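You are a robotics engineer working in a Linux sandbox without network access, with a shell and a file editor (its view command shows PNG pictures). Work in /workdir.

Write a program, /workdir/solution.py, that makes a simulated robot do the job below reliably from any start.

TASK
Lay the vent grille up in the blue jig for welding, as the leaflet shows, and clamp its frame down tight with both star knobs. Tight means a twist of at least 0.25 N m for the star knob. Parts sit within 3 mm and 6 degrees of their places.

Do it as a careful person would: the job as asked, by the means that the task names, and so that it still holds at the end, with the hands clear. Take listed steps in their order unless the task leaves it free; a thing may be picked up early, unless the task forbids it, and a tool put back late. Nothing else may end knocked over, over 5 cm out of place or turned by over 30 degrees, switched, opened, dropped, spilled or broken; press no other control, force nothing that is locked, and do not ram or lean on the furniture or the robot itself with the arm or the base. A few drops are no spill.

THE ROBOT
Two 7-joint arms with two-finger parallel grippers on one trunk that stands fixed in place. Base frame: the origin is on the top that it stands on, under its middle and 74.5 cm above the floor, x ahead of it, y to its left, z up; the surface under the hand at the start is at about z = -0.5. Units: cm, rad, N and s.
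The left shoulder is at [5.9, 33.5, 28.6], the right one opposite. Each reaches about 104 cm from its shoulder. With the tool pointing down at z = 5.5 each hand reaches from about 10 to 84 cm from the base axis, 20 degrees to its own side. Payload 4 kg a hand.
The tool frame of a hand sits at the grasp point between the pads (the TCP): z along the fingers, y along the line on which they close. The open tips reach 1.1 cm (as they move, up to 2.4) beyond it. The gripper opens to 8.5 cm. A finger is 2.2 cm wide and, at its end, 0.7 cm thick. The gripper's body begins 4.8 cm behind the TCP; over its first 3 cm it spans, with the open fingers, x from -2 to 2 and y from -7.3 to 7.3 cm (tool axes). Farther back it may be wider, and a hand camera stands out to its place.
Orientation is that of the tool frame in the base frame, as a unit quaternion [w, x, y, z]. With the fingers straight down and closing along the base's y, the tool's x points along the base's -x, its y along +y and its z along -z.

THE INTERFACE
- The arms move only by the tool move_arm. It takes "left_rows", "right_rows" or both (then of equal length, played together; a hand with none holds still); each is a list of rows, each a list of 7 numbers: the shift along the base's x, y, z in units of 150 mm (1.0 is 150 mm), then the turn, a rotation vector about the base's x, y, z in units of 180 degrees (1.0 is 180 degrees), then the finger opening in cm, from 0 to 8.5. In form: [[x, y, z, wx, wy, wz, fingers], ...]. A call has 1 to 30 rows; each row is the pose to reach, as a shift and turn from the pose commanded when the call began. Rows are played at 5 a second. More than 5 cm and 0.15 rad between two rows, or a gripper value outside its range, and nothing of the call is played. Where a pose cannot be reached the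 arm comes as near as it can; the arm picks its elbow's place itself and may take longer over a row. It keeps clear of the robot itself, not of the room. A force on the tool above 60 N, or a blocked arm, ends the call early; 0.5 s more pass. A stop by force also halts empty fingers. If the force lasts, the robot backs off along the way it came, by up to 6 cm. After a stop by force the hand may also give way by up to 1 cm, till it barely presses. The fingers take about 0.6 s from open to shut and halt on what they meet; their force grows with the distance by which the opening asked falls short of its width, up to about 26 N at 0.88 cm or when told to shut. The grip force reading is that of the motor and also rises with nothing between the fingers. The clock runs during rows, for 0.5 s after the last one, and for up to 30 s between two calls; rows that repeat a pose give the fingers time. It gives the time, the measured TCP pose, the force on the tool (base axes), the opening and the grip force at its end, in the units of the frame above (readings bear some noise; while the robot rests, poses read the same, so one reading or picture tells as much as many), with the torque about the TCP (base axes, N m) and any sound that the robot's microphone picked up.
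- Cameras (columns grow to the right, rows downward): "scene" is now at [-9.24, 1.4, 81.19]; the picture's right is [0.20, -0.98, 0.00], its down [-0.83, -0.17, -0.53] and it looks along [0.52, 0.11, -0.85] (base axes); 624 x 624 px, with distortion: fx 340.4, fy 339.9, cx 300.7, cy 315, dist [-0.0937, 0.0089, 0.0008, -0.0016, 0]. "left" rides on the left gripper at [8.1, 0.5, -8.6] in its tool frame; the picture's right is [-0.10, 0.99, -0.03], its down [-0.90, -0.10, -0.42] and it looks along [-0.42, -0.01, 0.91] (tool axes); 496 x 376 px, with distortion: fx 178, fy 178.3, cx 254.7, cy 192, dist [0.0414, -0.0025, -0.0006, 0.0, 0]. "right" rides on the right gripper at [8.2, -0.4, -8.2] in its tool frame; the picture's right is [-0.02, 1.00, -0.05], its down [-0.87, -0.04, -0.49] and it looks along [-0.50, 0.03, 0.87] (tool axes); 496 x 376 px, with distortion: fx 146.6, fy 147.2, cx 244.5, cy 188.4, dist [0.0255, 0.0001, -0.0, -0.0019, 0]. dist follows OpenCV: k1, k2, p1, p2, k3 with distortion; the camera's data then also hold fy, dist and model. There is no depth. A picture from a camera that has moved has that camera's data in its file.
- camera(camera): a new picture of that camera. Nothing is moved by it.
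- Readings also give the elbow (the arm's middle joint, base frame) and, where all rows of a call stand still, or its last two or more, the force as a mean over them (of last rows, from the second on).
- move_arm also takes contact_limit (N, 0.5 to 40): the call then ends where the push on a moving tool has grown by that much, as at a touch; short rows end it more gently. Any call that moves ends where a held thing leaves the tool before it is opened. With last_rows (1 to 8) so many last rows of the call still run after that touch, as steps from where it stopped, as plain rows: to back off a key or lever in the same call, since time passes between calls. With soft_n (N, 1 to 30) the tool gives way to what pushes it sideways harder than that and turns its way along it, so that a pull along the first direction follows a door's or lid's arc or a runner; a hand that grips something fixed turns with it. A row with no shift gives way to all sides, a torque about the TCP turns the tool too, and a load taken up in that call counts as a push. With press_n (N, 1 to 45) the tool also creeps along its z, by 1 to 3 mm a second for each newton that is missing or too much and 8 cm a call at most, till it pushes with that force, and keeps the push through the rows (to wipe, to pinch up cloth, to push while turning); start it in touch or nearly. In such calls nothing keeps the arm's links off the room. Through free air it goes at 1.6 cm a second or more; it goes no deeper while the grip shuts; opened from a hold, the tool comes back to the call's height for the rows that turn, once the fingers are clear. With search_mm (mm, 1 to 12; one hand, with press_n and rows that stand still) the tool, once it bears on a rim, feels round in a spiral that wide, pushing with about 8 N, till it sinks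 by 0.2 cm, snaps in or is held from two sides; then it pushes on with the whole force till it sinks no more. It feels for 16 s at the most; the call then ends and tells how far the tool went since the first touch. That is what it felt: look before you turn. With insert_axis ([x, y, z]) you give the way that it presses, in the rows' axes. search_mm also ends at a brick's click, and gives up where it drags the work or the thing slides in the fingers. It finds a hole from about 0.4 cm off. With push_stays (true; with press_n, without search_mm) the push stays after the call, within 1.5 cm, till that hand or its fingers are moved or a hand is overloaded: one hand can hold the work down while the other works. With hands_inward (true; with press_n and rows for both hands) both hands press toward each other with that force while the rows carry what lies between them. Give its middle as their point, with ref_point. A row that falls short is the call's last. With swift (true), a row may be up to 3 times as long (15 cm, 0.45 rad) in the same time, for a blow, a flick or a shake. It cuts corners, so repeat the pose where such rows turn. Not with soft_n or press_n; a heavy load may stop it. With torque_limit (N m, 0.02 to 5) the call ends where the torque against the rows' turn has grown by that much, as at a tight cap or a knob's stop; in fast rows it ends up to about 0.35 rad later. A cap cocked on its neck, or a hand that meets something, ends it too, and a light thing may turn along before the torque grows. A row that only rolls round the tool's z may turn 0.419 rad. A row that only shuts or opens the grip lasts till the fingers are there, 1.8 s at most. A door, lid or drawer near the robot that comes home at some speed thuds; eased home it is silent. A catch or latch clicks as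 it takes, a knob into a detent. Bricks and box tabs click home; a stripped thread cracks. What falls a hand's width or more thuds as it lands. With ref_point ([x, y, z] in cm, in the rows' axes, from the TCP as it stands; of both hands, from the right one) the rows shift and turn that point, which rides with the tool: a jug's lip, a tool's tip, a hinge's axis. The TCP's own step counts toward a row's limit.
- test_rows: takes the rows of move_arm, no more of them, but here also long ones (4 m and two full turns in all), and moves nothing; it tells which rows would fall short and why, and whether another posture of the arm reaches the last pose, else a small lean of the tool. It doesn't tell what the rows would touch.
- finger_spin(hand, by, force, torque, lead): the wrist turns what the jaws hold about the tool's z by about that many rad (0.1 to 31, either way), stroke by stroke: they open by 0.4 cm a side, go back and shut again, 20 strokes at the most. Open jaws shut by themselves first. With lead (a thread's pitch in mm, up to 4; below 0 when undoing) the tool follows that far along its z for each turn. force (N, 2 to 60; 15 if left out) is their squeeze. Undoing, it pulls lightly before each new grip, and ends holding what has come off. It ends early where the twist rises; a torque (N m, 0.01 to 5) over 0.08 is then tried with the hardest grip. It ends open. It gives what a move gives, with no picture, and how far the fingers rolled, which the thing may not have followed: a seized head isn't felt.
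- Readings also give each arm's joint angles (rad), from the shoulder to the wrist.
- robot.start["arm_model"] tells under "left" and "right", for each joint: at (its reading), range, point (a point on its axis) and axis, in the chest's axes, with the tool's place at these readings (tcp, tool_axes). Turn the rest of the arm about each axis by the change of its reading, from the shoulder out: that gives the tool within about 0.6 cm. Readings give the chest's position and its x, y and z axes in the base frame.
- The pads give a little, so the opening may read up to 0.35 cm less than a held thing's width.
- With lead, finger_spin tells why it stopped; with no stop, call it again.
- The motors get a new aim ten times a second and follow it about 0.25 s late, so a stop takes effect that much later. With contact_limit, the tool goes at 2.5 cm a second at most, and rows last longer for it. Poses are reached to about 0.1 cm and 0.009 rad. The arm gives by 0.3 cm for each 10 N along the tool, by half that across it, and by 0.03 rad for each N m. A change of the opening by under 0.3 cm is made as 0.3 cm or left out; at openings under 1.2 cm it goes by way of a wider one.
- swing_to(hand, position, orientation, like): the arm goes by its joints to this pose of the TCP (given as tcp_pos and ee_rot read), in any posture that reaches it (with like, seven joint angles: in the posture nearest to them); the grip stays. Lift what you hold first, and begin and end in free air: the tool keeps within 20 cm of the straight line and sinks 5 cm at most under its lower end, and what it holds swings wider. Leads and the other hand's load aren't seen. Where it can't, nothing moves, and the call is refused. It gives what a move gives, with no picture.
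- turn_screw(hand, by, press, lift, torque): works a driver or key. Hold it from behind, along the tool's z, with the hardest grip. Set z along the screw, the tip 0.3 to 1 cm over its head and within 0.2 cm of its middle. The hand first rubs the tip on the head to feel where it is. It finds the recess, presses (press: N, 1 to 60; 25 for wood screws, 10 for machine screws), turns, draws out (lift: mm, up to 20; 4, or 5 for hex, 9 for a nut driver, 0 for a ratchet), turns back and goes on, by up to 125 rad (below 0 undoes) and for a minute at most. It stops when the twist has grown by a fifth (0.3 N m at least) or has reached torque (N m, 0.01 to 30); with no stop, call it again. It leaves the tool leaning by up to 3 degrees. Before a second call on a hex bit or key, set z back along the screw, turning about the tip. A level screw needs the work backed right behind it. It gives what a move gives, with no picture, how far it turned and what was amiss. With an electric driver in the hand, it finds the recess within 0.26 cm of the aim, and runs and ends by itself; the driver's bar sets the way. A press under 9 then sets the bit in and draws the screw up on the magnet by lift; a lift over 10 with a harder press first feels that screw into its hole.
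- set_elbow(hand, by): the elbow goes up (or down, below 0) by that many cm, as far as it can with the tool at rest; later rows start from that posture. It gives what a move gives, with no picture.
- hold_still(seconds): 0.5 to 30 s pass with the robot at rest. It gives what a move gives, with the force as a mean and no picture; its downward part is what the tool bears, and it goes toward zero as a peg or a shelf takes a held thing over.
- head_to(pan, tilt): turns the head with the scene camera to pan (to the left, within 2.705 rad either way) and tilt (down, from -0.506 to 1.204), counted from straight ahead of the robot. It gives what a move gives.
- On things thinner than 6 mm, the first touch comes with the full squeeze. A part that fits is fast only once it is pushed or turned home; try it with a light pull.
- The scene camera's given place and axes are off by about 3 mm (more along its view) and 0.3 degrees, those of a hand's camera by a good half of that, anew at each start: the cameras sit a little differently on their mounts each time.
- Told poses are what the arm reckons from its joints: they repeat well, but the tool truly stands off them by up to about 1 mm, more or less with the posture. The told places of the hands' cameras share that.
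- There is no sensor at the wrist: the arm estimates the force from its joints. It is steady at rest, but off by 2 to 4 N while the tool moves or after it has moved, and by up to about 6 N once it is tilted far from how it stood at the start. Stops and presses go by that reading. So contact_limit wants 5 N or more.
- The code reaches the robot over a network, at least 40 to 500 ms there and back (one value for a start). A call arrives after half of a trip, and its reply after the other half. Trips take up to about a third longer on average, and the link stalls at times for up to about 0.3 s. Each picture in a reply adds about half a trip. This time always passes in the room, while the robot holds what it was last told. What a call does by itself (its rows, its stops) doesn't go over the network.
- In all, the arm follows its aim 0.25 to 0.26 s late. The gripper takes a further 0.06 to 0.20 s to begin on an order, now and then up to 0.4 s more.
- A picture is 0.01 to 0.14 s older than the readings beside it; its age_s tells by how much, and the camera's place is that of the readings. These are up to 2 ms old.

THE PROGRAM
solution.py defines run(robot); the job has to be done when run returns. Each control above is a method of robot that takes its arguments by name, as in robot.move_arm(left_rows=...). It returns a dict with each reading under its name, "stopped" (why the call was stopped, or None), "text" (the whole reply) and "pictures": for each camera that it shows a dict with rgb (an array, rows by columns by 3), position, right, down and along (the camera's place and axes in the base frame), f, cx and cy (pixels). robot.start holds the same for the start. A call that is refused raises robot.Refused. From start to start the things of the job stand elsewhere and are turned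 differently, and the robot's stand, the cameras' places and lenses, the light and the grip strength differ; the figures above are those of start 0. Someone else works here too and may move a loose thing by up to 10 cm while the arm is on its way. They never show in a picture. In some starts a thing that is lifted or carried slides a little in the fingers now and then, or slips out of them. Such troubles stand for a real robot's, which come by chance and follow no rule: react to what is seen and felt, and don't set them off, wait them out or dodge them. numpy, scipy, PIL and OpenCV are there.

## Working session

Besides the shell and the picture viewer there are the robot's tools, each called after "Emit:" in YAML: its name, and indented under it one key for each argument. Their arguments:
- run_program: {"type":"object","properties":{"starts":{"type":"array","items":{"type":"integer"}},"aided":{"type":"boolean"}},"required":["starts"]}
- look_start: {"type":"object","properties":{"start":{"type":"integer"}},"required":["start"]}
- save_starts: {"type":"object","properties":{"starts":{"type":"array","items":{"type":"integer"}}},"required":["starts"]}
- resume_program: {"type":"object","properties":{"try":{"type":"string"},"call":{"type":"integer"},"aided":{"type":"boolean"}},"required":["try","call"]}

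Start 0 reads:
clock: 0.0
left_tcp_pos: [41.93, 18.86, 28.38]
left_ee_rot: [0.0, 0.0, 1.0, 0.0]
left_wrist_force: [0.0, 0.0, 0.0]
left_torque: [0.0, 0.0, 0.0]
left_opening: 8.51
left_finger_force: 0.0
left_joint angles: [-0.161, 0.283, -0.689, 1.676, 0.188, 1.251, 2.574]
left_elbow: [17.09, 35.5, 69.08]
right_tcp_pos: [41.88, -19.01, 33.28]
right_ee_rot: [0.0, 0.0, 1.0, 0.001]
right_wrist_force: [0.0, 0.0, 0.0]
right_torque: [0.0, 0.0, 0.0]
right_opening: 8.51
right_finger_force: 0.1
right_joint angles: [-0.375, 0.319, -1.009, 1.55, 0.271, 1.422, 2.491]
right_elbow: [17.5, -38.41, 68.72]
chest position: [-0.01, 0.01, 28.57]
chest axes: [[1.0, 0.0, 0.0], [0.0, 1.0, 0.0], [0.0, 0.0, 1.0]]
head pan, tilt: [0.204, 1.009]
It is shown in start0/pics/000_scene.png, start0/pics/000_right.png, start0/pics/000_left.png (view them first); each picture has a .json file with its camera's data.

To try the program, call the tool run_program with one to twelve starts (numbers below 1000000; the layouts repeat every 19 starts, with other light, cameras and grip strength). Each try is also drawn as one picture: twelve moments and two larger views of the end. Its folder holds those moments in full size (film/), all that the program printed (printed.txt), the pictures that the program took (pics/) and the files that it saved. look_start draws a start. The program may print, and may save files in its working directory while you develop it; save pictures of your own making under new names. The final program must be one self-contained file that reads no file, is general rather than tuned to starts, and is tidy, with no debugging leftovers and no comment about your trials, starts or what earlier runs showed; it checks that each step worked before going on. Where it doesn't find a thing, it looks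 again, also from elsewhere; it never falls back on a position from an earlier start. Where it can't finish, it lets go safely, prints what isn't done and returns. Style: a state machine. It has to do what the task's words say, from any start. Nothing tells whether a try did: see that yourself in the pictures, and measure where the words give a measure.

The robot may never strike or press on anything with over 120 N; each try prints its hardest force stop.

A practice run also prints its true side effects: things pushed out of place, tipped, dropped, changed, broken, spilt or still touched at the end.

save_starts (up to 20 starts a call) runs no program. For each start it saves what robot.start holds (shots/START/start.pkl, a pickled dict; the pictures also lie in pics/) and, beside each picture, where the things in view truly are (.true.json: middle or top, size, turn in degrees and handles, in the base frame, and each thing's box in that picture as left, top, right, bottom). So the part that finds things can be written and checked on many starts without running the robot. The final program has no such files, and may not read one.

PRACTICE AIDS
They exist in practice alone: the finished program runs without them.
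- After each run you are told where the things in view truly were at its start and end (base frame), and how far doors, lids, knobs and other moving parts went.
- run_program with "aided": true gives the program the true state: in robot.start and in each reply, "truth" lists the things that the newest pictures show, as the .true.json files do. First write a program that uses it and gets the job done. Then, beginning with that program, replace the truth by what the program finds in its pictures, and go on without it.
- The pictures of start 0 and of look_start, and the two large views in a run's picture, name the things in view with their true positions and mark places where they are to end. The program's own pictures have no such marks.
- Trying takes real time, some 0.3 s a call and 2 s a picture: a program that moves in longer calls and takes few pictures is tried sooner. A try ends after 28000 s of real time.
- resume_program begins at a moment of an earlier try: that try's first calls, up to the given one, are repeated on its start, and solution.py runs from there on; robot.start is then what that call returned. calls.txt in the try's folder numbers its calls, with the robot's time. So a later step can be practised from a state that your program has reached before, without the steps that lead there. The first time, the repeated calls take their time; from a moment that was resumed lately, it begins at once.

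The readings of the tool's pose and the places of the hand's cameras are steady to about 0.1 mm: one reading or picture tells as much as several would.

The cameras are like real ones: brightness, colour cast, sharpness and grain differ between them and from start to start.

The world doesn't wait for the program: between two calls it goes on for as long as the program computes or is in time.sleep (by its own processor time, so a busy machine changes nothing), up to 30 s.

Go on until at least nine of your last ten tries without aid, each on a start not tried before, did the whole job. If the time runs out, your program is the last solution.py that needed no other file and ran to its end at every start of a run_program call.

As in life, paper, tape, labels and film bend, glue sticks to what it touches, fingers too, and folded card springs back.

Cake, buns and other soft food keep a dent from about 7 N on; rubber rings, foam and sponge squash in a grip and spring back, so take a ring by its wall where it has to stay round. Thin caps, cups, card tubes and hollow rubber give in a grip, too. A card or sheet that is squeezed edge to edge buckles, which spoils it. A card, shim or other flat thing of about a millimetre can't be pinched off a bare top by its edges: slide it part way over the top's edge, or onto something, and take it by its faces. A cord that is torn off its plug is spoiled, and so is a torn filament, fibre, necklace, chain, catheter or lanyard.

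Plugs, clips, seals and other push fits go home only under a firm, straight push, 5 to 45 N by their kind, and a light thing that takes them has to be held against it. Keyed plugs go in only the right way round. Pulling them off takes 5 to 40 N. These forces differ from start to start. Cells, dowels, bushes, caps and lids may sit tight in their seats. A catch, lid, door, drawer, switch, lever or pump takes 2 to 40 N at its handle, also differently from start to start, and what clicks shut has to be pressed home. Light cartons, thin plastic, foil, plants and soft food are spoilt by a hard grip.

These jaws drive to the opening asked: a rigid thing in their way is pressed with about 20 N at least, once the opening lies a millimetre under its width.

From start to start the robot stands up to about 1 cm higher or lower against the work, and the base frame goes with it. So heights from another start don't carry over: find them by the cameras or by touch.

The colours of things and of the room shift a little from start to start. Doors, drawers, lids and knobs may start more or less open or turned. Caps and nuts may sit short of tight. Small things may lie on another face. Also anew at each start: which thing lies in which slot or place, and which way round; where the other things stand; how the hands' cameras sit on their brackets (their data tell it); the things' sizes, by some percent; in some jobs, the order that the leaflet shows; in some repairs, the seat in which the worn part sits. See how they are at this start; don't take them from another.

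```bash
cd /workdir; ls -laR . | head -50; cat start0/pics/*.json; nproc; free -g; python3 -c "import cv2, scipy, numpy; print(cv2.__version__, scipy.__version__, numpy.__version__)"
```

```text
.:
total 16
drwxr-xr-x  4 agent agent 4096 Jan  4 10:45 .
drwxr-xr-x 22 root  root  4096 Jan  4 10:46 ..
drwxr-xr-x  2 agent agent 4096 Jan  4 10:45 pics
drwxr-xr-x  3 agent agent 4096 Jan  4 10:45 start0

./pics:
total 8
drwxr-xr-x 2 agent agent 4096 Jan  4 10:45 .
drwxr-xr-x 4 agent agent 4096 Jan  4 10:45 ..

./start0:
total 12
drwxr-xr-x 3 agent agent 4096 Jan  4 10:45 .
drwxr-xr-x 4 agent agent 4096 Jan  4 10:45 ..
drwxr-xr-x 2 agent agent 4096 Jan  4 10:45 pics

./start0/pics:
total 1004
drwxr-xr-x 2 agent agent   4096 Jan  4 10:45 .
drwxr-xr-x 3 agent agent   4096 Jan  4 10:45 ..
-rw-r--r-- 1 agent agent    271 Jan  1  1970 000_left.json
-rw-r--r-- 1 agent agent 264425 Jan  1  1970 000_left.png
-rw-r--r-- 1 agent agent    269 Jan  1  1970 000_right.json
-rw-r--r-- 1 agent agent 267143 Jan  1  1970 000_right.png
-rw-r--r-- 1 agent agent    272 Jan  1  1970 000_scene.json
-rw-r--r-- 1 agent agent 468865 Jan  1  1970 000_scene.png
{"position": [33.83, 19.42, 36.94], "right": [0.0979, 0.9947, 0.0326], "down": [0.9008, -0.1025, 0.4222], "along": [0.4233, -0.012, -0.9059], "f": 178.0, "cx": 254.7, "cy": 192.0, "fy": 178.3, "dist": [0.0414, -0.0025, -0.0006, 0.0, 0], "model": "radial", "age_s": 0.118}{"position": [33.66, -19.36, 41.45], "right": [0.023, 0.9985, 0.0481], "down": [0.868, -0.0438, 0.4947], "along": [0.496, 0.0303, -0.8678], "f": 146.6, "cx": 244.5, "cy": 188.4, "fy": 147.2, "dist": [0.0255, 0.0001, -0.0, -0.0019, 0], "model": "radial", "age_s": 0.134}{"position": [-9.24, 1.4, 81.19], "right": [0.2021, -0.9794, 0.0], "down": [-0.8291, -0.1711, -0.5323], "along": [0.5214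, 0.1076, -0.8465], "f": 340.4, "cx": 300.7, "cy": 315.0, "fy": 339.9, "dist": [-0.0937, 0.0089, 0.0008, -0.0016, 0], "model": "radial", "age_s": 0.103}2
               total        used        free      shared  buff/cache   available
Mem:               3           0           3           0           0           3
Swap:              0           0           0
4.12.0 1.16.1 2.3.5
```

View /workdir/start0/pics/000_scene.png

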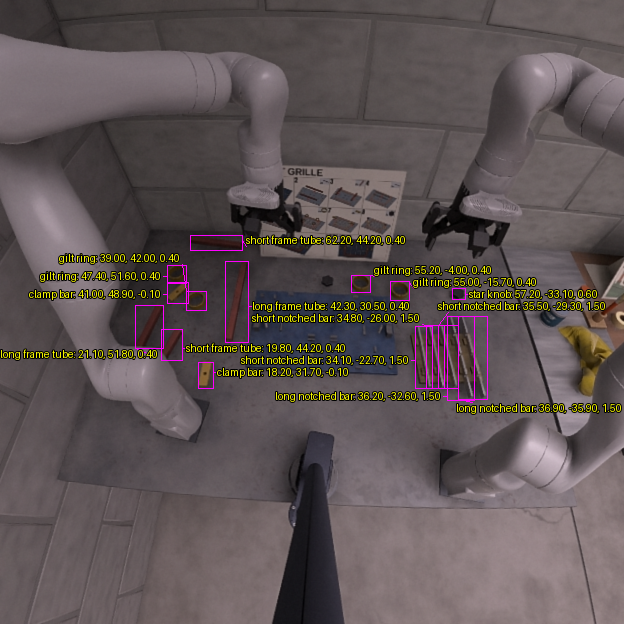

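View /workdir/start0/pics/000_right.png

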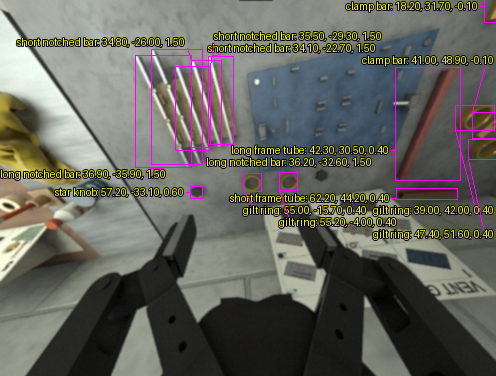

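View /workdir/start0/pics/000_left.png

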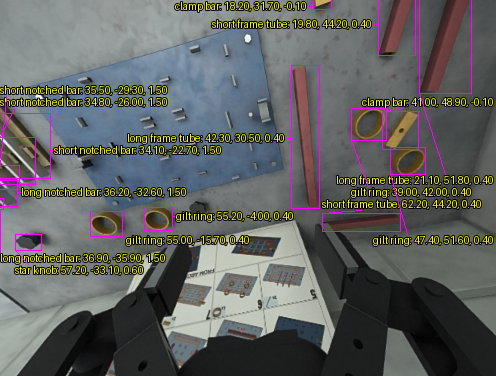

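Emit:
save_starts:
  starts: [0,1,2,3,4,5,6,7,8,9,10,11,12,13,14,15,16,17,18]

```text
shots/0: start.pkl, pics/000_scene.true.json, pics/000_right.true.json, pics/000_left.true.json
shots/1: start.pkl, pics/000_scene.true.json, pics/000_right.true.json, pics/000_left.true.json
shots/2: start.pkl, pics/000_scene.true.json, pics/000_right.true.json, pics/000_left.true.json
shots/3: start.pkl, pics/000_scene.true.json, pics/000_right.true.json, pics/000_left.true.json
shots/4: start.pkl, pics/000_scene.true.json, pics/000_right.true.json, pics/000_left.true.json
shots/5: start.pkl, pics/000_scene.true.json, pics/000_right.true.json, pics/000_left.true.json
shots/6: start.pkl, pics/000_scene.true.json, pics/000_right.true.json, pics/000_left.true.json
shots/7: start.pkl, pics/000_scene.true.json, pics/000_right.true.json, pics/000_left.true.json
shots/8: start.pkl, pics/000_scene.true.json, pics/000_right.true.json, pics/000_left.true.json
shots/9: start.pkl, pics/000_scene.true.json, pics/000_right.true.json, pics/000_left.true.json
shots/10: start.pkl, pics/000_scene.true.json, pics/000_right.true.json, pics/000_left.true.json
shots/11: start.pkl, pics/000_scene.true.json, pics/000_right.true.json, pics/000_left.true.json
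shots/12: start.pkl, pics/000_scene.true.json, pics/000_right.true.json, pics/000_left.true.json
shots/13: start.pkl, pics/000_scene.true.json, pics/000_right.true.json, pics/000_left.true.json
shots/14: start.pkl, pics/000_scene.true.json, pics/000_right.true.json, pics/000_left.true.json
shots/15: start.pkl, pics/000_scene.true.json, pics/000_right.true.json, pics/000_left.true.json
shots/16: start.pkl, pics/000_scene.true.json, pics/000_right.true.json, pics/000_left.true.json
shots/17: start.pkl, pics/000_scene.true.json, pics/000_right.true.json, pics/000_left.true.json
shots/18: start.pkl, pics/000_scene.true.json, pics/000_right.true.json, pics/000_left.true.json
```

Emit:
look_start:
  start: 0

```text
clock: 0.0
left_tcp_pos: [41.93, 18.86, 28.38]
left_ee_rot: [0.0, 0.0, 1.0, 0.0]
left_wrist_force: [0.0, 0.0, 0.0]
left_torque: [0.0, 0.0, 0.0]
left_opening: 8.51
left_finger_force: 0.0
left_joint angles: [-0.161, 0.283, -0.689, 1.676, 0.188, 1.251, 2.574]
left_elbow: [17.09, 35.5, 69.08]
right_tcp_pos: [41.88, -19.01, 33.28]
right_ee_rot: [0.0, 0.0, 1.0, 0.001]
right_wrist_force: [0.0, 0.0, 0.0]
right_torque: [0.0, 0.0, 0.0]
right_opening: 8.51
right_finger_force: 0.1
right_joint angles: [-0.375, 0.319, -1.009, 1.55, 0.271, 1.422, 2.491]
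right_elbow: [17.5, -38.41, 68.72]
chest position: [-0.01, 0.01, 28.57]
chest axes: [[1.0, 0.0, 0.0], [0.0, 1.0, 0.0], [0.0, 0.0, 1.0]]
head pan, tilt: [0.204, 1.009]
pictures: runs/002_start0/pics/000_scene.png, runs/002_start0/pics/000_right.png, runs/002_start0/pics/000_left.png
```

```bash
cd /workdir; ls shots/0/pics; python3 -c "
import json,pickle
for c in ['scene','left','right']:
    d=json.load(open(f'shots/0/pics/000_{c}.true.json'))
    print(c, type(d))
    if isinstance(d,dict):
        for k,v in d.items(): print(k,v)
    else:
        for v in d: print(v)
s=pickle.load(open('shots/0/start.pkl','rb'))
for k,v in s.items():
    if k!='pictures': print(k,repr(v))
for k,v in s['pictures'].items(): print(k,{a:(b if a!='rgb' else b.shape) for a,b in v.items()})
"
```

```text
000_left.json
000_left.png
000_left.true.json
000_right.json
000_right.png
000_right.true.json
000_scene.json
000_scene.png
000_scene.true.json
scene <class 'dict'>
time_s 0.0
things [{'name': 'long frame tube', 'centre': [42.3, 30.5, 0.4], 'size': [27.3, 1.9, 1.9], 'yaw': 8.0, 'tilt': 0, 'foot_top_z': [-0.5, 1.3], 'box': [225, 261, 248, 342]}, {'name': 'short frame tube', 'centre': [62.2, 44.2, 0.4], 'size': [17.4, 1.9, 1.9], 'yaw': 92.0, 'tilt': 0, 'foot_top_z': [-0.5, 1.3], 'box': [190, 235, 242, 250]}, {'name': 'long notched bar', 'centre': [36.2, -32.6, 1.5], 'size': [23.3, 0.5, 1.9], 'yaw': -168.0, 'tilt': 0, 'foot_top_z': [0.6, 2.5], 'box': [447, 316, 474, 400]}, {'name': 'clamp bar', 'centre': [41.0, 48.9, -0.1], 'size': [6.6, 2.2, 0.9], 'yaw': -25.0, 'tilt': 0, 'foot_top_z': [-0.5, 0.4], 'box': [167, 282, 188, 303]}, {'name': 'long frame tube', 'centre': [21.1, 51.8, 0.4], 'size': [27.3, 1.9, 1.9], 'yaw': 180.0, 'tilt': 0, 'foot_top_z': [-0.5, 1.3], 'box': [135, 305, 163, 348]},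 {'name': 'short frame tube', 'centre': [19.8, 44.2, 0.4], 'size': [17.4, 1.9, 1.9], 'yaw': -7.0, 'tilt': 0, 'foot_top_z': [-0.5, 1.3], 'box': [161, 329, 182, 360]}, {'name': 'long notched bar', 'centre': [36.9, -35.9, 1.5], 'size': [23.3, 0.5, 1.9], 'yaw': -168.0, 'tilt': 0, 'foot_top_z': [0.6, 2.5], 'box': [458, 316, 487, 399]}, {'name': 'clamp bar', 'centre': [18.2, 31.7, -0.1], 'size': [6.6, 2.2, 0.9], 'yaw': -171.0, 'tilt': 0, 'foot_top_z': [-0.5, 0.4], 'box': [198, 362, 213, 388]}, {'name': 'short notched bar', 'centre': [34.1, -22.7, 1.5], 'size': [17.3, 0.5, 1.9], 'yaw': -169.0, 'tilt': 0, 'foot_top_z': [0.6, 2.5], 'box': [415, 326, 432, 388]}, {'name': 'short notched bar', 'centre': [34.8, -26.0, 1.5], 'size': [17.3, 0.5, 1.9], 'yaw': -168.0, 'tilt': 0, 'foot_top_z': [0.6, 2.5], 'box': [426, 325, 444, 388]}, {'name': 'short notched bar', 'centre': [35.5, -29.3, 1.5], 'size': [17.3, 0.5, 1.9], 'yaw': -168.0, 'tilt': 0, 'foot_top_z': [0.6, 2.5], 'box': [438, 325, 458, 388]}, {'name': 'gilt ring', 'centre': [55.0, -15.7, 0.4], 'size': [5.3, 5.3, 1.9], 'yaw': 133.0, 'tilt': 0, 'foot_top_z': [-0.5, 1.3], 'box': [390, 281, 409, 300]}, {'name': 'gilt ring', 'centre': [55.2, -4.0, 0.4], 'size': [5.3, 5.3, 1.9], 'yaw': 134.0, 'tilt': 0, 'foot_top_z': [-0.5, 1.3], 'box': [351, 275, 370, 292]}, {'name': 'gilt ring', 'centre': [39.0, 42.0, 0.4], 'size': [5.3, 5.3, 1.9], 'yaw': 78.0, 'tilt': 0, 'foot_top_z': [-0.5, 1.3], 'box': [186, 291, 206, 310]}, {'name': 'gilt ring', 'centre': [47.4, 51.6, 0.4], 'size': [5.3, 5.3, 1.9], 'yaw': -124.0, 'tilt': 0, 'foot_top_z': [-0.5, 1.3], 'box': [167, 265, 186, 283]}, {'name': 'star knob', 'centre': [57.2, -33.1, 0.6], 'size': [3.7, 3.4, 2.3], 'yaw': 179.0, 'tilt': 0, 'foot_top_z': [-0.5, 1.8], 'box': [452, 288, 465, 299]}]
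left <class 'dict'>
time_s 0.0
things [{'name': 'long frame tube', 'centre': [42.3, 30.5, 0.4], 'size': [27.3, 1.9, 1.9], 'yaw': 8.0, 'tilt': 0, 'foot_top_z': [-0.5, 1.3], 'box': [291, 65, 319, 208]}, {'name': 'short frame tube', 'centre': [62.2, 44.2, 0.4], 'size': [17.4, 1.9, 1.9], 'yaw': 92.0, 'tilt': 0, 'foot_top_z': [-0.5, 1.3], 'box': [322, 213, 400, 231]}, {'name': 'long notched bar', 'centre': [36.2, -32.6, 1.5], 'size': [23.3, 0.5, 1.9], 'yaw': -168.0, 'tilt': 0, 'foot_top_z': [0.6, 2.5], 'box': [-6, 180, 17, 206]}, {'name': 'clamp bar', 'centre': [41.0, 48.9, -0.1], 'size': [6.6, 2.2, 0.9], 'yaw': -25.0, 'tilt': 0, 'foot_top_z': [-0.5, 0.4], 'box': [382, 111, 418, 149]}, {'name': 'long frame tube', 'centre': [21.1, 51.8, 0.4], 'size': [27.3, 1.9, 1.9], 'yaw': 180.0, 'tilt': 0, 'foot_top_z': [-0.5, 1.3], 'box': [419, -8, 471, 93]}, {'name': 'short frame tube', 'centre': [19.8, 44.2, 0.4], 'size': [17.4, 1.9, 1.9], 'yaw': -7.0, 'tilt': 0, 'foot_top_z': [-0.5, 1.3], 'box': [378, -5, 415, 55]}, {'name': 'long notched bar', 'centre': [36.9, -35.9, 1.5], 'size': [23.3, 0.5, 1.9], 'yaw': -168.0, 'tilt': 0, 'foot_top_z': [0.6, 2.5], 'box': [-6, 198, 3, 209]}, {'name': 'clamp bar', 'centre': [18.2, 31.7, -0.1], 'size': [6.6, 2.2, 0.9], 'yaw': -171.0, 'tilt': 0, 'foot_top_z': [-0.5, 0.4], 'box': [313, -2, 331, 9]}, {'name': 'short notched bar', 'centre': [34.1, -22.7, 1.5], 'size': [17.3, 0.5, 1.9], 'yaw': -169.0, 'tilt': 0, 'foot_top_z': [0.6, 2.5], 'box': [-7, 113, 50, 178]}, {'name': 'short notched bar', 'centre': [34.8, -26.0, 1.5], 'size': [17.3, 0.5, 1.9], 'yaw': -168.0, 'tilt': 0, 'foot_top_z': [0.6, 2.5], 'box': [-6, 137, 35, 184]}, {'name': 'short notched bar', 'centre': [35.5, -29.3, 1.5], 'size': [17.3, 0.5, 1.9], 'yaw': -168.0, 'tilt': 0, 'foot_top_z': [0.6,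 2.5], 'box': [-6, 165, 19, 189]}, {'name': 'gilt ring', 'centre': [55.0, -15.7, 0.4], 'size': [5.3, 5.3, 1.9], 'yaw': 133.0, 'tilt': 0, 'foot_top_z': [-0.5, 1.3], 'box': [90, 211, 122, 236]}, {'name': 'gilt ring', 'centre': [55.2, -4.0, 0.4], 'size': [5.3, 5.3, 1.9], 'yaw': 134.0, 'tilt': 0, 'foot_top_z': [-0.5, 1.3], 'box': [144, 207, 172, 230]}, {'name': 'gilt ring', 'centre': [39.0, 42.0, 0.4], 'size': [5.3, 5.3, 1.9], 'yaw': 78.0, 'tilt': 0, 'foot_top_z': [-0.5, 1.3], 'box': [351, 108, 386, 140]}, {'name': 'gilt ring', 'centre': [47.4, 51.6, 0.4], 'size': [5.3, 5.3, 1.9], 'yaw': -124.0, 'tilt': 0, 'foot_top_z': [-0.5, 1.3], 'box': [390, 147, 425, 174]}, {'name': 'star knob', 'centre': [57.2, -33.1, 0.6], 'size': [3.7, 3.4, 2.3], 'yaw': 179.0, 'tilt': 0, 'foot_top_z': [-0.5, 1.8], 'box': [15, 234, 41, 250]}]
right <class 'dict'>
time_s 0.0
things [{'name': 'long frame tube', 'centre': [42.3, 30.5, 0.4], 'size': [27.3, 1.9, 1.9], 'yaw': 8.0, 'tilt': 0, 'foot_top_z': [-0.5, 1.3], 'box': [395, 67, 460, 180]}, {'name': 'short frame tube', 'centre': [62.2, 44.2, 0.4], 'size': [17.4, 1.9, 1.9], 'yaw': 92.0, 'tilt': 0, 'foot_top_z': [-0.5, 1.3], 'box': [396, 188, 457, 199]}, {'name': 'long notched bar', 'centre': [36.2, -32.6, 1.5], 'size': [23.3, 0.5, 1.9], 'yaw': -168.0, 'tilt': 0, 'foot_top_z': [0.6, 2.5], 'box': [151, 49, 202, 164]}, {'name': 'clamp bar', 'centre': [41.0, 48.9, -0.1], 'size': [6.6, 2.2, 0.9], 'yaw': -25.0, 'tilt': 0, 'foot_top_z': [-0.5, 0.4], 'box': [472, 112, 499, 138]}, {'name': 'long frame tube', 'centre': [21.1, 51.8, 0.4], 'size': [27.3, 1.9, 1.9], 'yaw': 180.0, 'tilt': 0, 'foot_top_z': [-0.5, 1.3]}, {'name': 'short frame tube', 'centre': [19.8, 44.2, 0.4], 'size': [17.4, 1.9, 1.9], 'yaw': -7.0, 'tilt': 0, 'foot_top_z': [-0.5, 1.3]}, {'name': 'long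 notched bar', 'centre': [36.9, -35.9, 1.5], 'size': [23.3, 0.5, 1.9], 'yaw': -168.0, 'tilt': 0, 'foot_top_z': [0.6, 2.5], 'box': [135, 55, 191, 167]}, {'name': 'clamp bar', 'centre': [18.2, 31.7, -0.1], 'size': [6.6, 2.2, 0.9], 'yaw': -171.0, 'tilt': 0, 'foot_top_z': [-0.5, 0.4], 'box': [484, -11, 506, 22]}, {'name': 'short notched bar', 'centre': [34.1, -22.7, 1.5], 'size': [17.3, 0.5, 1.9], 'yaw': -169.0, 'tilt': 0, 'foot_top_z': [0.6, 2.5], 'box': [208, 56, 233, 144]}, {'name': 'short notched bar', 'centre': [34.8, -26.0, 1.5], 'size': [17.3, 0.5, 1.9], 'yaw': -168.0, 'tilt': 0, 'foot_top_z': [0.6, 2.5], 'box': [191, 60, 221, 147]}, {'name': 'short notched bar', 'centre': [35.5, -29.3, 1.5], 'size': [17.3, 0.5, 1.9], 'yaw': -168.0, 'tilt': 0, 'foot_top_z': [0.6, 2.5], 'box': [175, 66, 210, 150]}, {'name': 'gilt ring', 'centre': [55.0, -15.7, 0.4], 'size': [5.3, 5.3, 1.9], 'yaw': 133.0, 'tilt': 0, 'foot_top_z': [-0.5, 1.3], 'box': [243, 173, 261, 191]}, {'name': 'gilt ring', 'centre': [55.2, -4.0, 0.4], 'size': [5.3, 5.3, 1.9], 'yaw': 134.0, 'tilt': 0, 'foot_top_z': [-0.5, 1.3], 'box': [279, 172, 297, 190]}, {'name': 'gilt ring', 'centre': [39.0, 42.0, 0.4], 'size': [5.3, 5.3, 1.9], 'yaw': 78.0, 'tilt': 0, 'foot_top_z': [-0.5, 1.3], 'box': [455, 105, 494, 130]}, {'name': 'gilt ring', 'centre': [47.4, 51.6, 0.4], 'size': [5.3, 5.3, 1.9], 'yaw': -124.0, 'tilt': 0, 'foot_top_z': [-0.5, 1.3], 'box': [468, 139, 498, 159]}, {'name': 'star knob', 'centre': [57.2, -33.1, 0.6], 'size': [3.7, 3.4, 2.3], 'yaw': 179.0, 'tilt': 0, 'foot_top_z': [-0.5, 1.8], 'box': [190, 186, 202, 198]}]
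stopped None
text 'clock: 0.0\nleft_tcp_pos: [41.93, 18.86, 28.38]\nleft_ee_rot: [0.0, 0.0, 1.0, 0.0]\nleft_wrist_force: [0.0, 0.0, 0.0]\nleft_torque: [0.0, 0.0, 0.0]\nleft_opening: 8.51\nleft_finger_force: 0.0\nleft_joint angles: [-0.161, 0.283, -0.689, 1.676, 0.188, 1.251, 2.574]\nleft_elbow: [17.09, 35.5, 69.08]\nright_tcp_pos: [41.88, -19.01, 33.28]\nright_ee_rot: [0.0, 0.0, 1.0, 0.001]\nright_wrist_force: [0.0, 0.0, 0.0]\nright_torque: [0.0, 0.0, 0.0]\nright_opening: 8.51\nright_finger_force: 0.1\nright_joint angles: [-0.375, 0.319, -1.009, 1.55, 0.271, 1.422, 2.491]\nright_elbow: [17.5, -38.41, 68.72]\nchest position: [-0.01, 0.01, 28.57]\nchest axes: [[1.0, 0.0, 0.0], [0.0, 1.0, 0.0], [0.0, 0.0, 1.0]]\nhead pan, tilt: [0.204, 1.009]'
clock 0.0
left_tcp_pos [41.93, 18.86, 28.38]
left_ee_rot [0.0, 0.0, 1.0, 0.0]
left_wrist_force [0.0, 0.0, 0.0]
left_torque [0.0, 0.0, 0.0]
left_opening 8.51
left_finger_force 0.0
left_joint angles [-0.161, 0.283, -0.689, 1.676, 0.188, 1.251, 2.574]
left_elbow [17.09, 35.5, 69.08]
right_tcp_pos [41.88, -19.01, 33.28]
right_ee_rot [0.0, 0.0, 1.0, 0.001]
right_wrist_force [0.0, 0.0, 0.0]
right_torque [0.0, 0.0, 0.0]
right_opening 8.51
right_finger_force 0.1
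right_joint angles [-0.375, 0.319, -1.009, 1.55, 0.271, 1.422, 2.491]
right_elbow [17.5, -38.41, 68.72]
chest position [-0.01, 0.01, 28.57]
chest axes [[1.0, 0.0, 0.0], [0.0, 1.0, 0.0], [0.0, 0.0, 1.0]]
head pan, tilt [0.204, 1.009]
arm_model {'left': {'at': [-0.16057, 0.28292, -0.68853, 1.67517, 0.18797, 1.2514, 2.57366], 'range': [[-3.05433, 3.05433], [-2.19911, 2.19911], [-3.05433, 3.05433], [0.03491, 2.53073], [-3.05433, 3.05433], [-2.04204, 2.04204], [-3.05433, 3.05433]], 'point': [[6.0, 33.0, -12.83], [5.91, 33.53, 0.0], [11.61, 35.1, 20.21], [17.1, 35.49, 40.52], [33.48, 24.3, 34.08], [41.94, 18.88, 30.75], [41.93, 18.87, 14.01]], 'axis': [[0.0, 0.0, -1.0], [-0.1599, 0.9871, 0.0], [0.2755, 0.0446, 0.9603], [0.4788, 0.8598, -0.1774], [0.8003, -0.5106, -0.3143], [0.5378, 0.8431, 0.0], [-0.0003, 0.0002, -1.0]], 'slides': [False, False, False, False, False, False, False], 'tcp': [41.93, 18.87, -0.2], 'tool_axes': [[-1.0, 0.0, 0.0003], [0.0, 1.0, 0.0002], [-0.0003, 0.0002, -1.0]]}, 'right': {'at': [-0.37472, 0.31974, -1.0088, 1.5495, 0.2714, 1.42244, 2.48989], 'range': [[-3.05433, 3.05433], [-2.19911, 2.19911], [-3.05433, 3.05433], [0.03491, 2.53073], [-3.05433, 3.05433], [-2.04204, 2.04204], [-3.05433, 3.05433]], 'point': [[6.0, -33.0, -12.83], [5.8, -33.5, 0.0], [11.72, -36.51, 19.98], [17.52, -38.43, 40.12], [33.57, -25.43, 37.22], [41.89, -19.06, 35.66], [41.88, -19.03, 18.91]], 'axis': [[0.0, 0.0, 1.0], [0.366, 0.9306, 0.0], [-0.2925, 0.115, -0.9493], [-0.5525, 0.7899, 0.266], [-0.7865, -0.5997, 0.1472], [-0.6062, 0.7953, 0.0008], [0.0, -0.0011, 1.0]], 'slides': [False, False, False, False, False, False, False], 'tcp': [41.88, -19.01, 4.71], 'tool_axes': [[-1.0, 0.0004, 0.0], [0.0004, 1.0, 0.0011], [0.0, 0.0011, -1.0]]}}
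scene {'position': array([-9.24,  1.4 , 81.19]), 'right': array([ 0.2021, -0.9794,  0.    ]), 'down': array([-0.8291, -0.1711, -0.5323]), 'along': array([ 0.5214,  0.1076, -0.8465]), 'f': 340.4, 'cx': 300.7, 'cy': 315.0, 'fy': 339.9, 'dist': array([-0.0937,  0.0089,  0.0008, -0.0016,  0.    ]), 'model': 'radial', 'age_s': 0.103, 'rgb': (624, 624, 3)}
right {'position': array([ 33.66, -19.36,  41.45]), 'right': array([0.023 , 0.9985, 0.0481]), 'down': array([ 0.868 , -0.0438,  0.4947]), 'along': array([ 0.496 ,  0.0303, -0.8678]), 'f': 146.6, 'cx': 244.5, 'cy': 188.4, 'fy': 147.2, 'dist': array([ 0.0255,  0.0001, -0.    , -0.0019,  0.    ]), 'model': 'radial', 'age_s': 0.134, 'rgb': (376, 496, 3)}
left {'position': array([33.83, 19.42, 36.94]), 'right': array([0.0979, 0.9947, 0.0326]), 'down': array([ 0.9008, -0.1025,  0.4222]), 'along': array([ 0.4233, -0.012 , -0.9059]), 'f': 178.0, 'cx': 254.7, 'cy': 192.0, 'fy': 178.3, 'dist': array([ 0.0414, -0.0025, -0.0006,  0.    ,  0.    ]), 'model': 'radial', 'age_s': 0.118, 'rgb': (376, 496, 3)}
```

View /workdir/runs/002_start0/pics/000_scene.png

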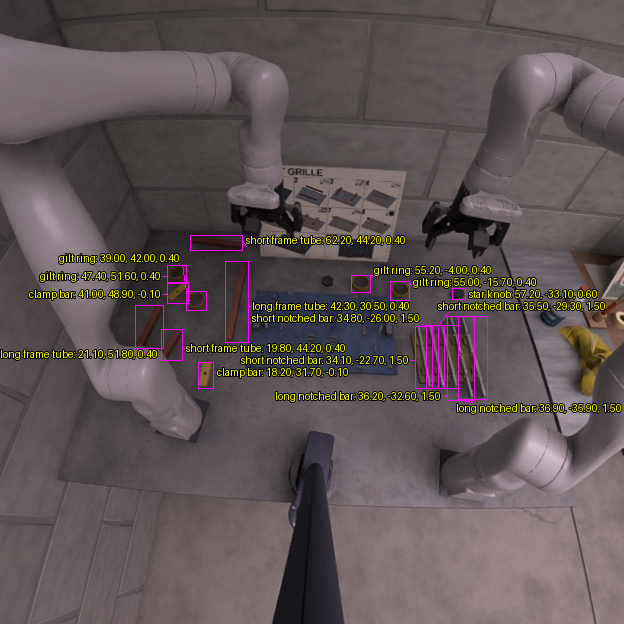

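```bash
cd /workdir; mkdir -p tmp; cat > tmp/m.py <<'E'
import pickle,cv2,numpy as np,json
ims=[]
for s in range(19):
    d=pickle.load(open(f'shots/{s}/start.pkl','rb'))
    im=d['pictures']['scene']['rgb'][130:470,70:580].copy()
    cv2.putText(im,str(s),(5,20),0,0.7,(255,255,0),2)
    ims.append(im)
    print(s,d['head pan, tilt'],d['left_tcp_pos'],d['right_tcp_pos'],[ (k,v['f'],v['rgb'].shape) for k,v in d['pictures'].items()])
ims.append(ims[0]*0)
for k in range(2):
    sub=ims[k*9:k*9+9]
    cv2.imwrite(f'tmp/sc{k}.png',np.vstack([np.hstack(sub[i*3:i*3+3]) for i in range(3)])[:,:,::-1])
E
python3 tmp/m.py
```

```text
0 [0.204, 1.009] [41.93, 18.86, 28.38] [41.88, -19.01, 33.28] [('scene', 340.4, (624, 624, 3)), ('right', 146.6, (376, 496, 3)), ('left', 178.0, (376, 496, 3))]
1 [0.284, 1.077] [40.96, 20.9, 29.19] [43.26, -15.76, 29.22] [('scene', 350.4, (624, 624, 3)), ('right', 234.3, (376, 496, 3)), ('left', 179.8, (376, 496, 3))]
2 [-0.133, 1.059] [36.85, 7.61, 35.43] [47.25, -26.92, 30.44] [('scene', 375.9, (624, 624, 3)), ('right', 179.6, (376, 496, 3)), ('left', 232.4, (376, 496, 3))]
3 [0.14, 1.031] [45.46, 6.82, 28.18] [45.91, -29.1, 31.76] [('scene', 322.9, (624, 624, 3)), ('right', 148.4, (376, 496, 3)), ('left', 176.2, (376, 496, 3))]
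4 [0.485, 1.04] [48.85, 38.61, 30.23] [37.37, -4.98, 31.42] [('scene', 331.7, (624, 624, 3)), ('right', 196.5, (376, 496, 3)), ('left', 155.9, (376, 496, 3))]
5 [0.084, 0.997] [43.47, 14.92, 35.41] [48.84, -23.7, 28.34] [('scene', 320.6, (624, 624, 3)), ('right', 177.0, (376, 496, 3)), ('left', 170.3, (376, 496, 3))]
6 [0.194, 1.038] [43.14, 15.87, 24.95] [46.71, -27.89, 28.43] [('scene', 303.0, (624, 624, 3)), ('right', 151.9, (376, 496, 3)), ('left', 179.0, (376, 496, 3))]
7 [0.077, 1.119] [46.65, 27.98, 34.23] [36.51, -9.17, 34.74] [('scene', 316.0, (624, 624, 3)), ('right', 154.5, (376, 496, 3)), ('left', 228.0, (376, 496, 3))]
8 [-0.11, 1.093] [53.9, -6.85, 31.63] [35.56, -51.65, 34.26] [('scene', 306.1, (624, 624, 3)), ('right', 210.1, (376, 496, 3)), ('left', 173.2, (376, 496, 3))]
9 [0.398, 1.145] [41.23, 35.41, 28.25] [37.59, -0.82, 25.01] [('scene', 309.1, (624, 624, 3)), ('right', 174.3, (376, 496, 3)), ('left', 228.9, (376, 496, 3))]
10 [-0.387, 1.201] [45.26, -8.33, 29.94] [34.91, -52.08, 36.2] [('scene', 315.6, (624, 624, 3)), ('right', 177.5, (376, 496, 3)), ('left', 154.9, (376, 496, 3))]
11 [0.052, 0.929] [49.65, 22.16, 31.16] [49.3, -22.87, 25.37] [('scene', 334.9, (624, 624, 3)), ('right', 171.0, (376, 496, 3)), ('left', 160.0, (376, 496, 3))]
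12 [0.12, 1.162] [49.95, 21.48, 26.22] [43.24, -15.5, 31.23] [('scene', 298.7, (624, 624, 3)), ('right', 185.8, (376, 496, 3)), ('left', 164.0, (376, 496, 3))]
13 [0.194, 1.068] [39.98, 50.81, 36.17] [37.58, 0.23, 29.46] [('scene', 312.8, (624, 624, 3)), ('right', 179.4, (376, 496, 3)), ('left', 180.7, (376, 496, 3))]
14 [0.197, 1.159] [42.73, 47.83, 34.68] [37.57, 0.94, 35.12] [('scene', 303.8, (624, 624, 3)), ('right', 177.8, (376, 496, 3)), ('left', 176.5, (376, 496, 3))]
15 [0.103, 1.0] [35.85, 28.79, 33.54] [45.24, -8.02, 32.46] [('scene', 353.8, (624, 624, 3)), ('right', 183.0, (376, 496, 3)), ('left', 159.5, (376, 496, 3))]
16 [-0.127, 1.105] [43.63, 14.65, 33.85] [46.69, -27.82, 33.21] [('scene', 338.2, (624, 624, 3)), ('right', 168.1, (376, 496, 3)), ('left', 184.1, (376, 496, 3))]
17 [-0.237, 1.087] [54.0, -6.0, 30.88] [45.11, -60.21, 27.61] [('scene', 295.3, (624, 624, 3)), ('right', 180.1, (376, 496, 3)), ('left', 186.6, (376, 496, 3))]
18 [0.154, 1.147] [42.87, 16.61, 33.25] [50.49, -30.37, 26.05] [('scene', 257.7, (624, 624, 3)), ('right', 196.4, (376, 496, 3)), ('left', 175.9, (376, 496, 3))]
```

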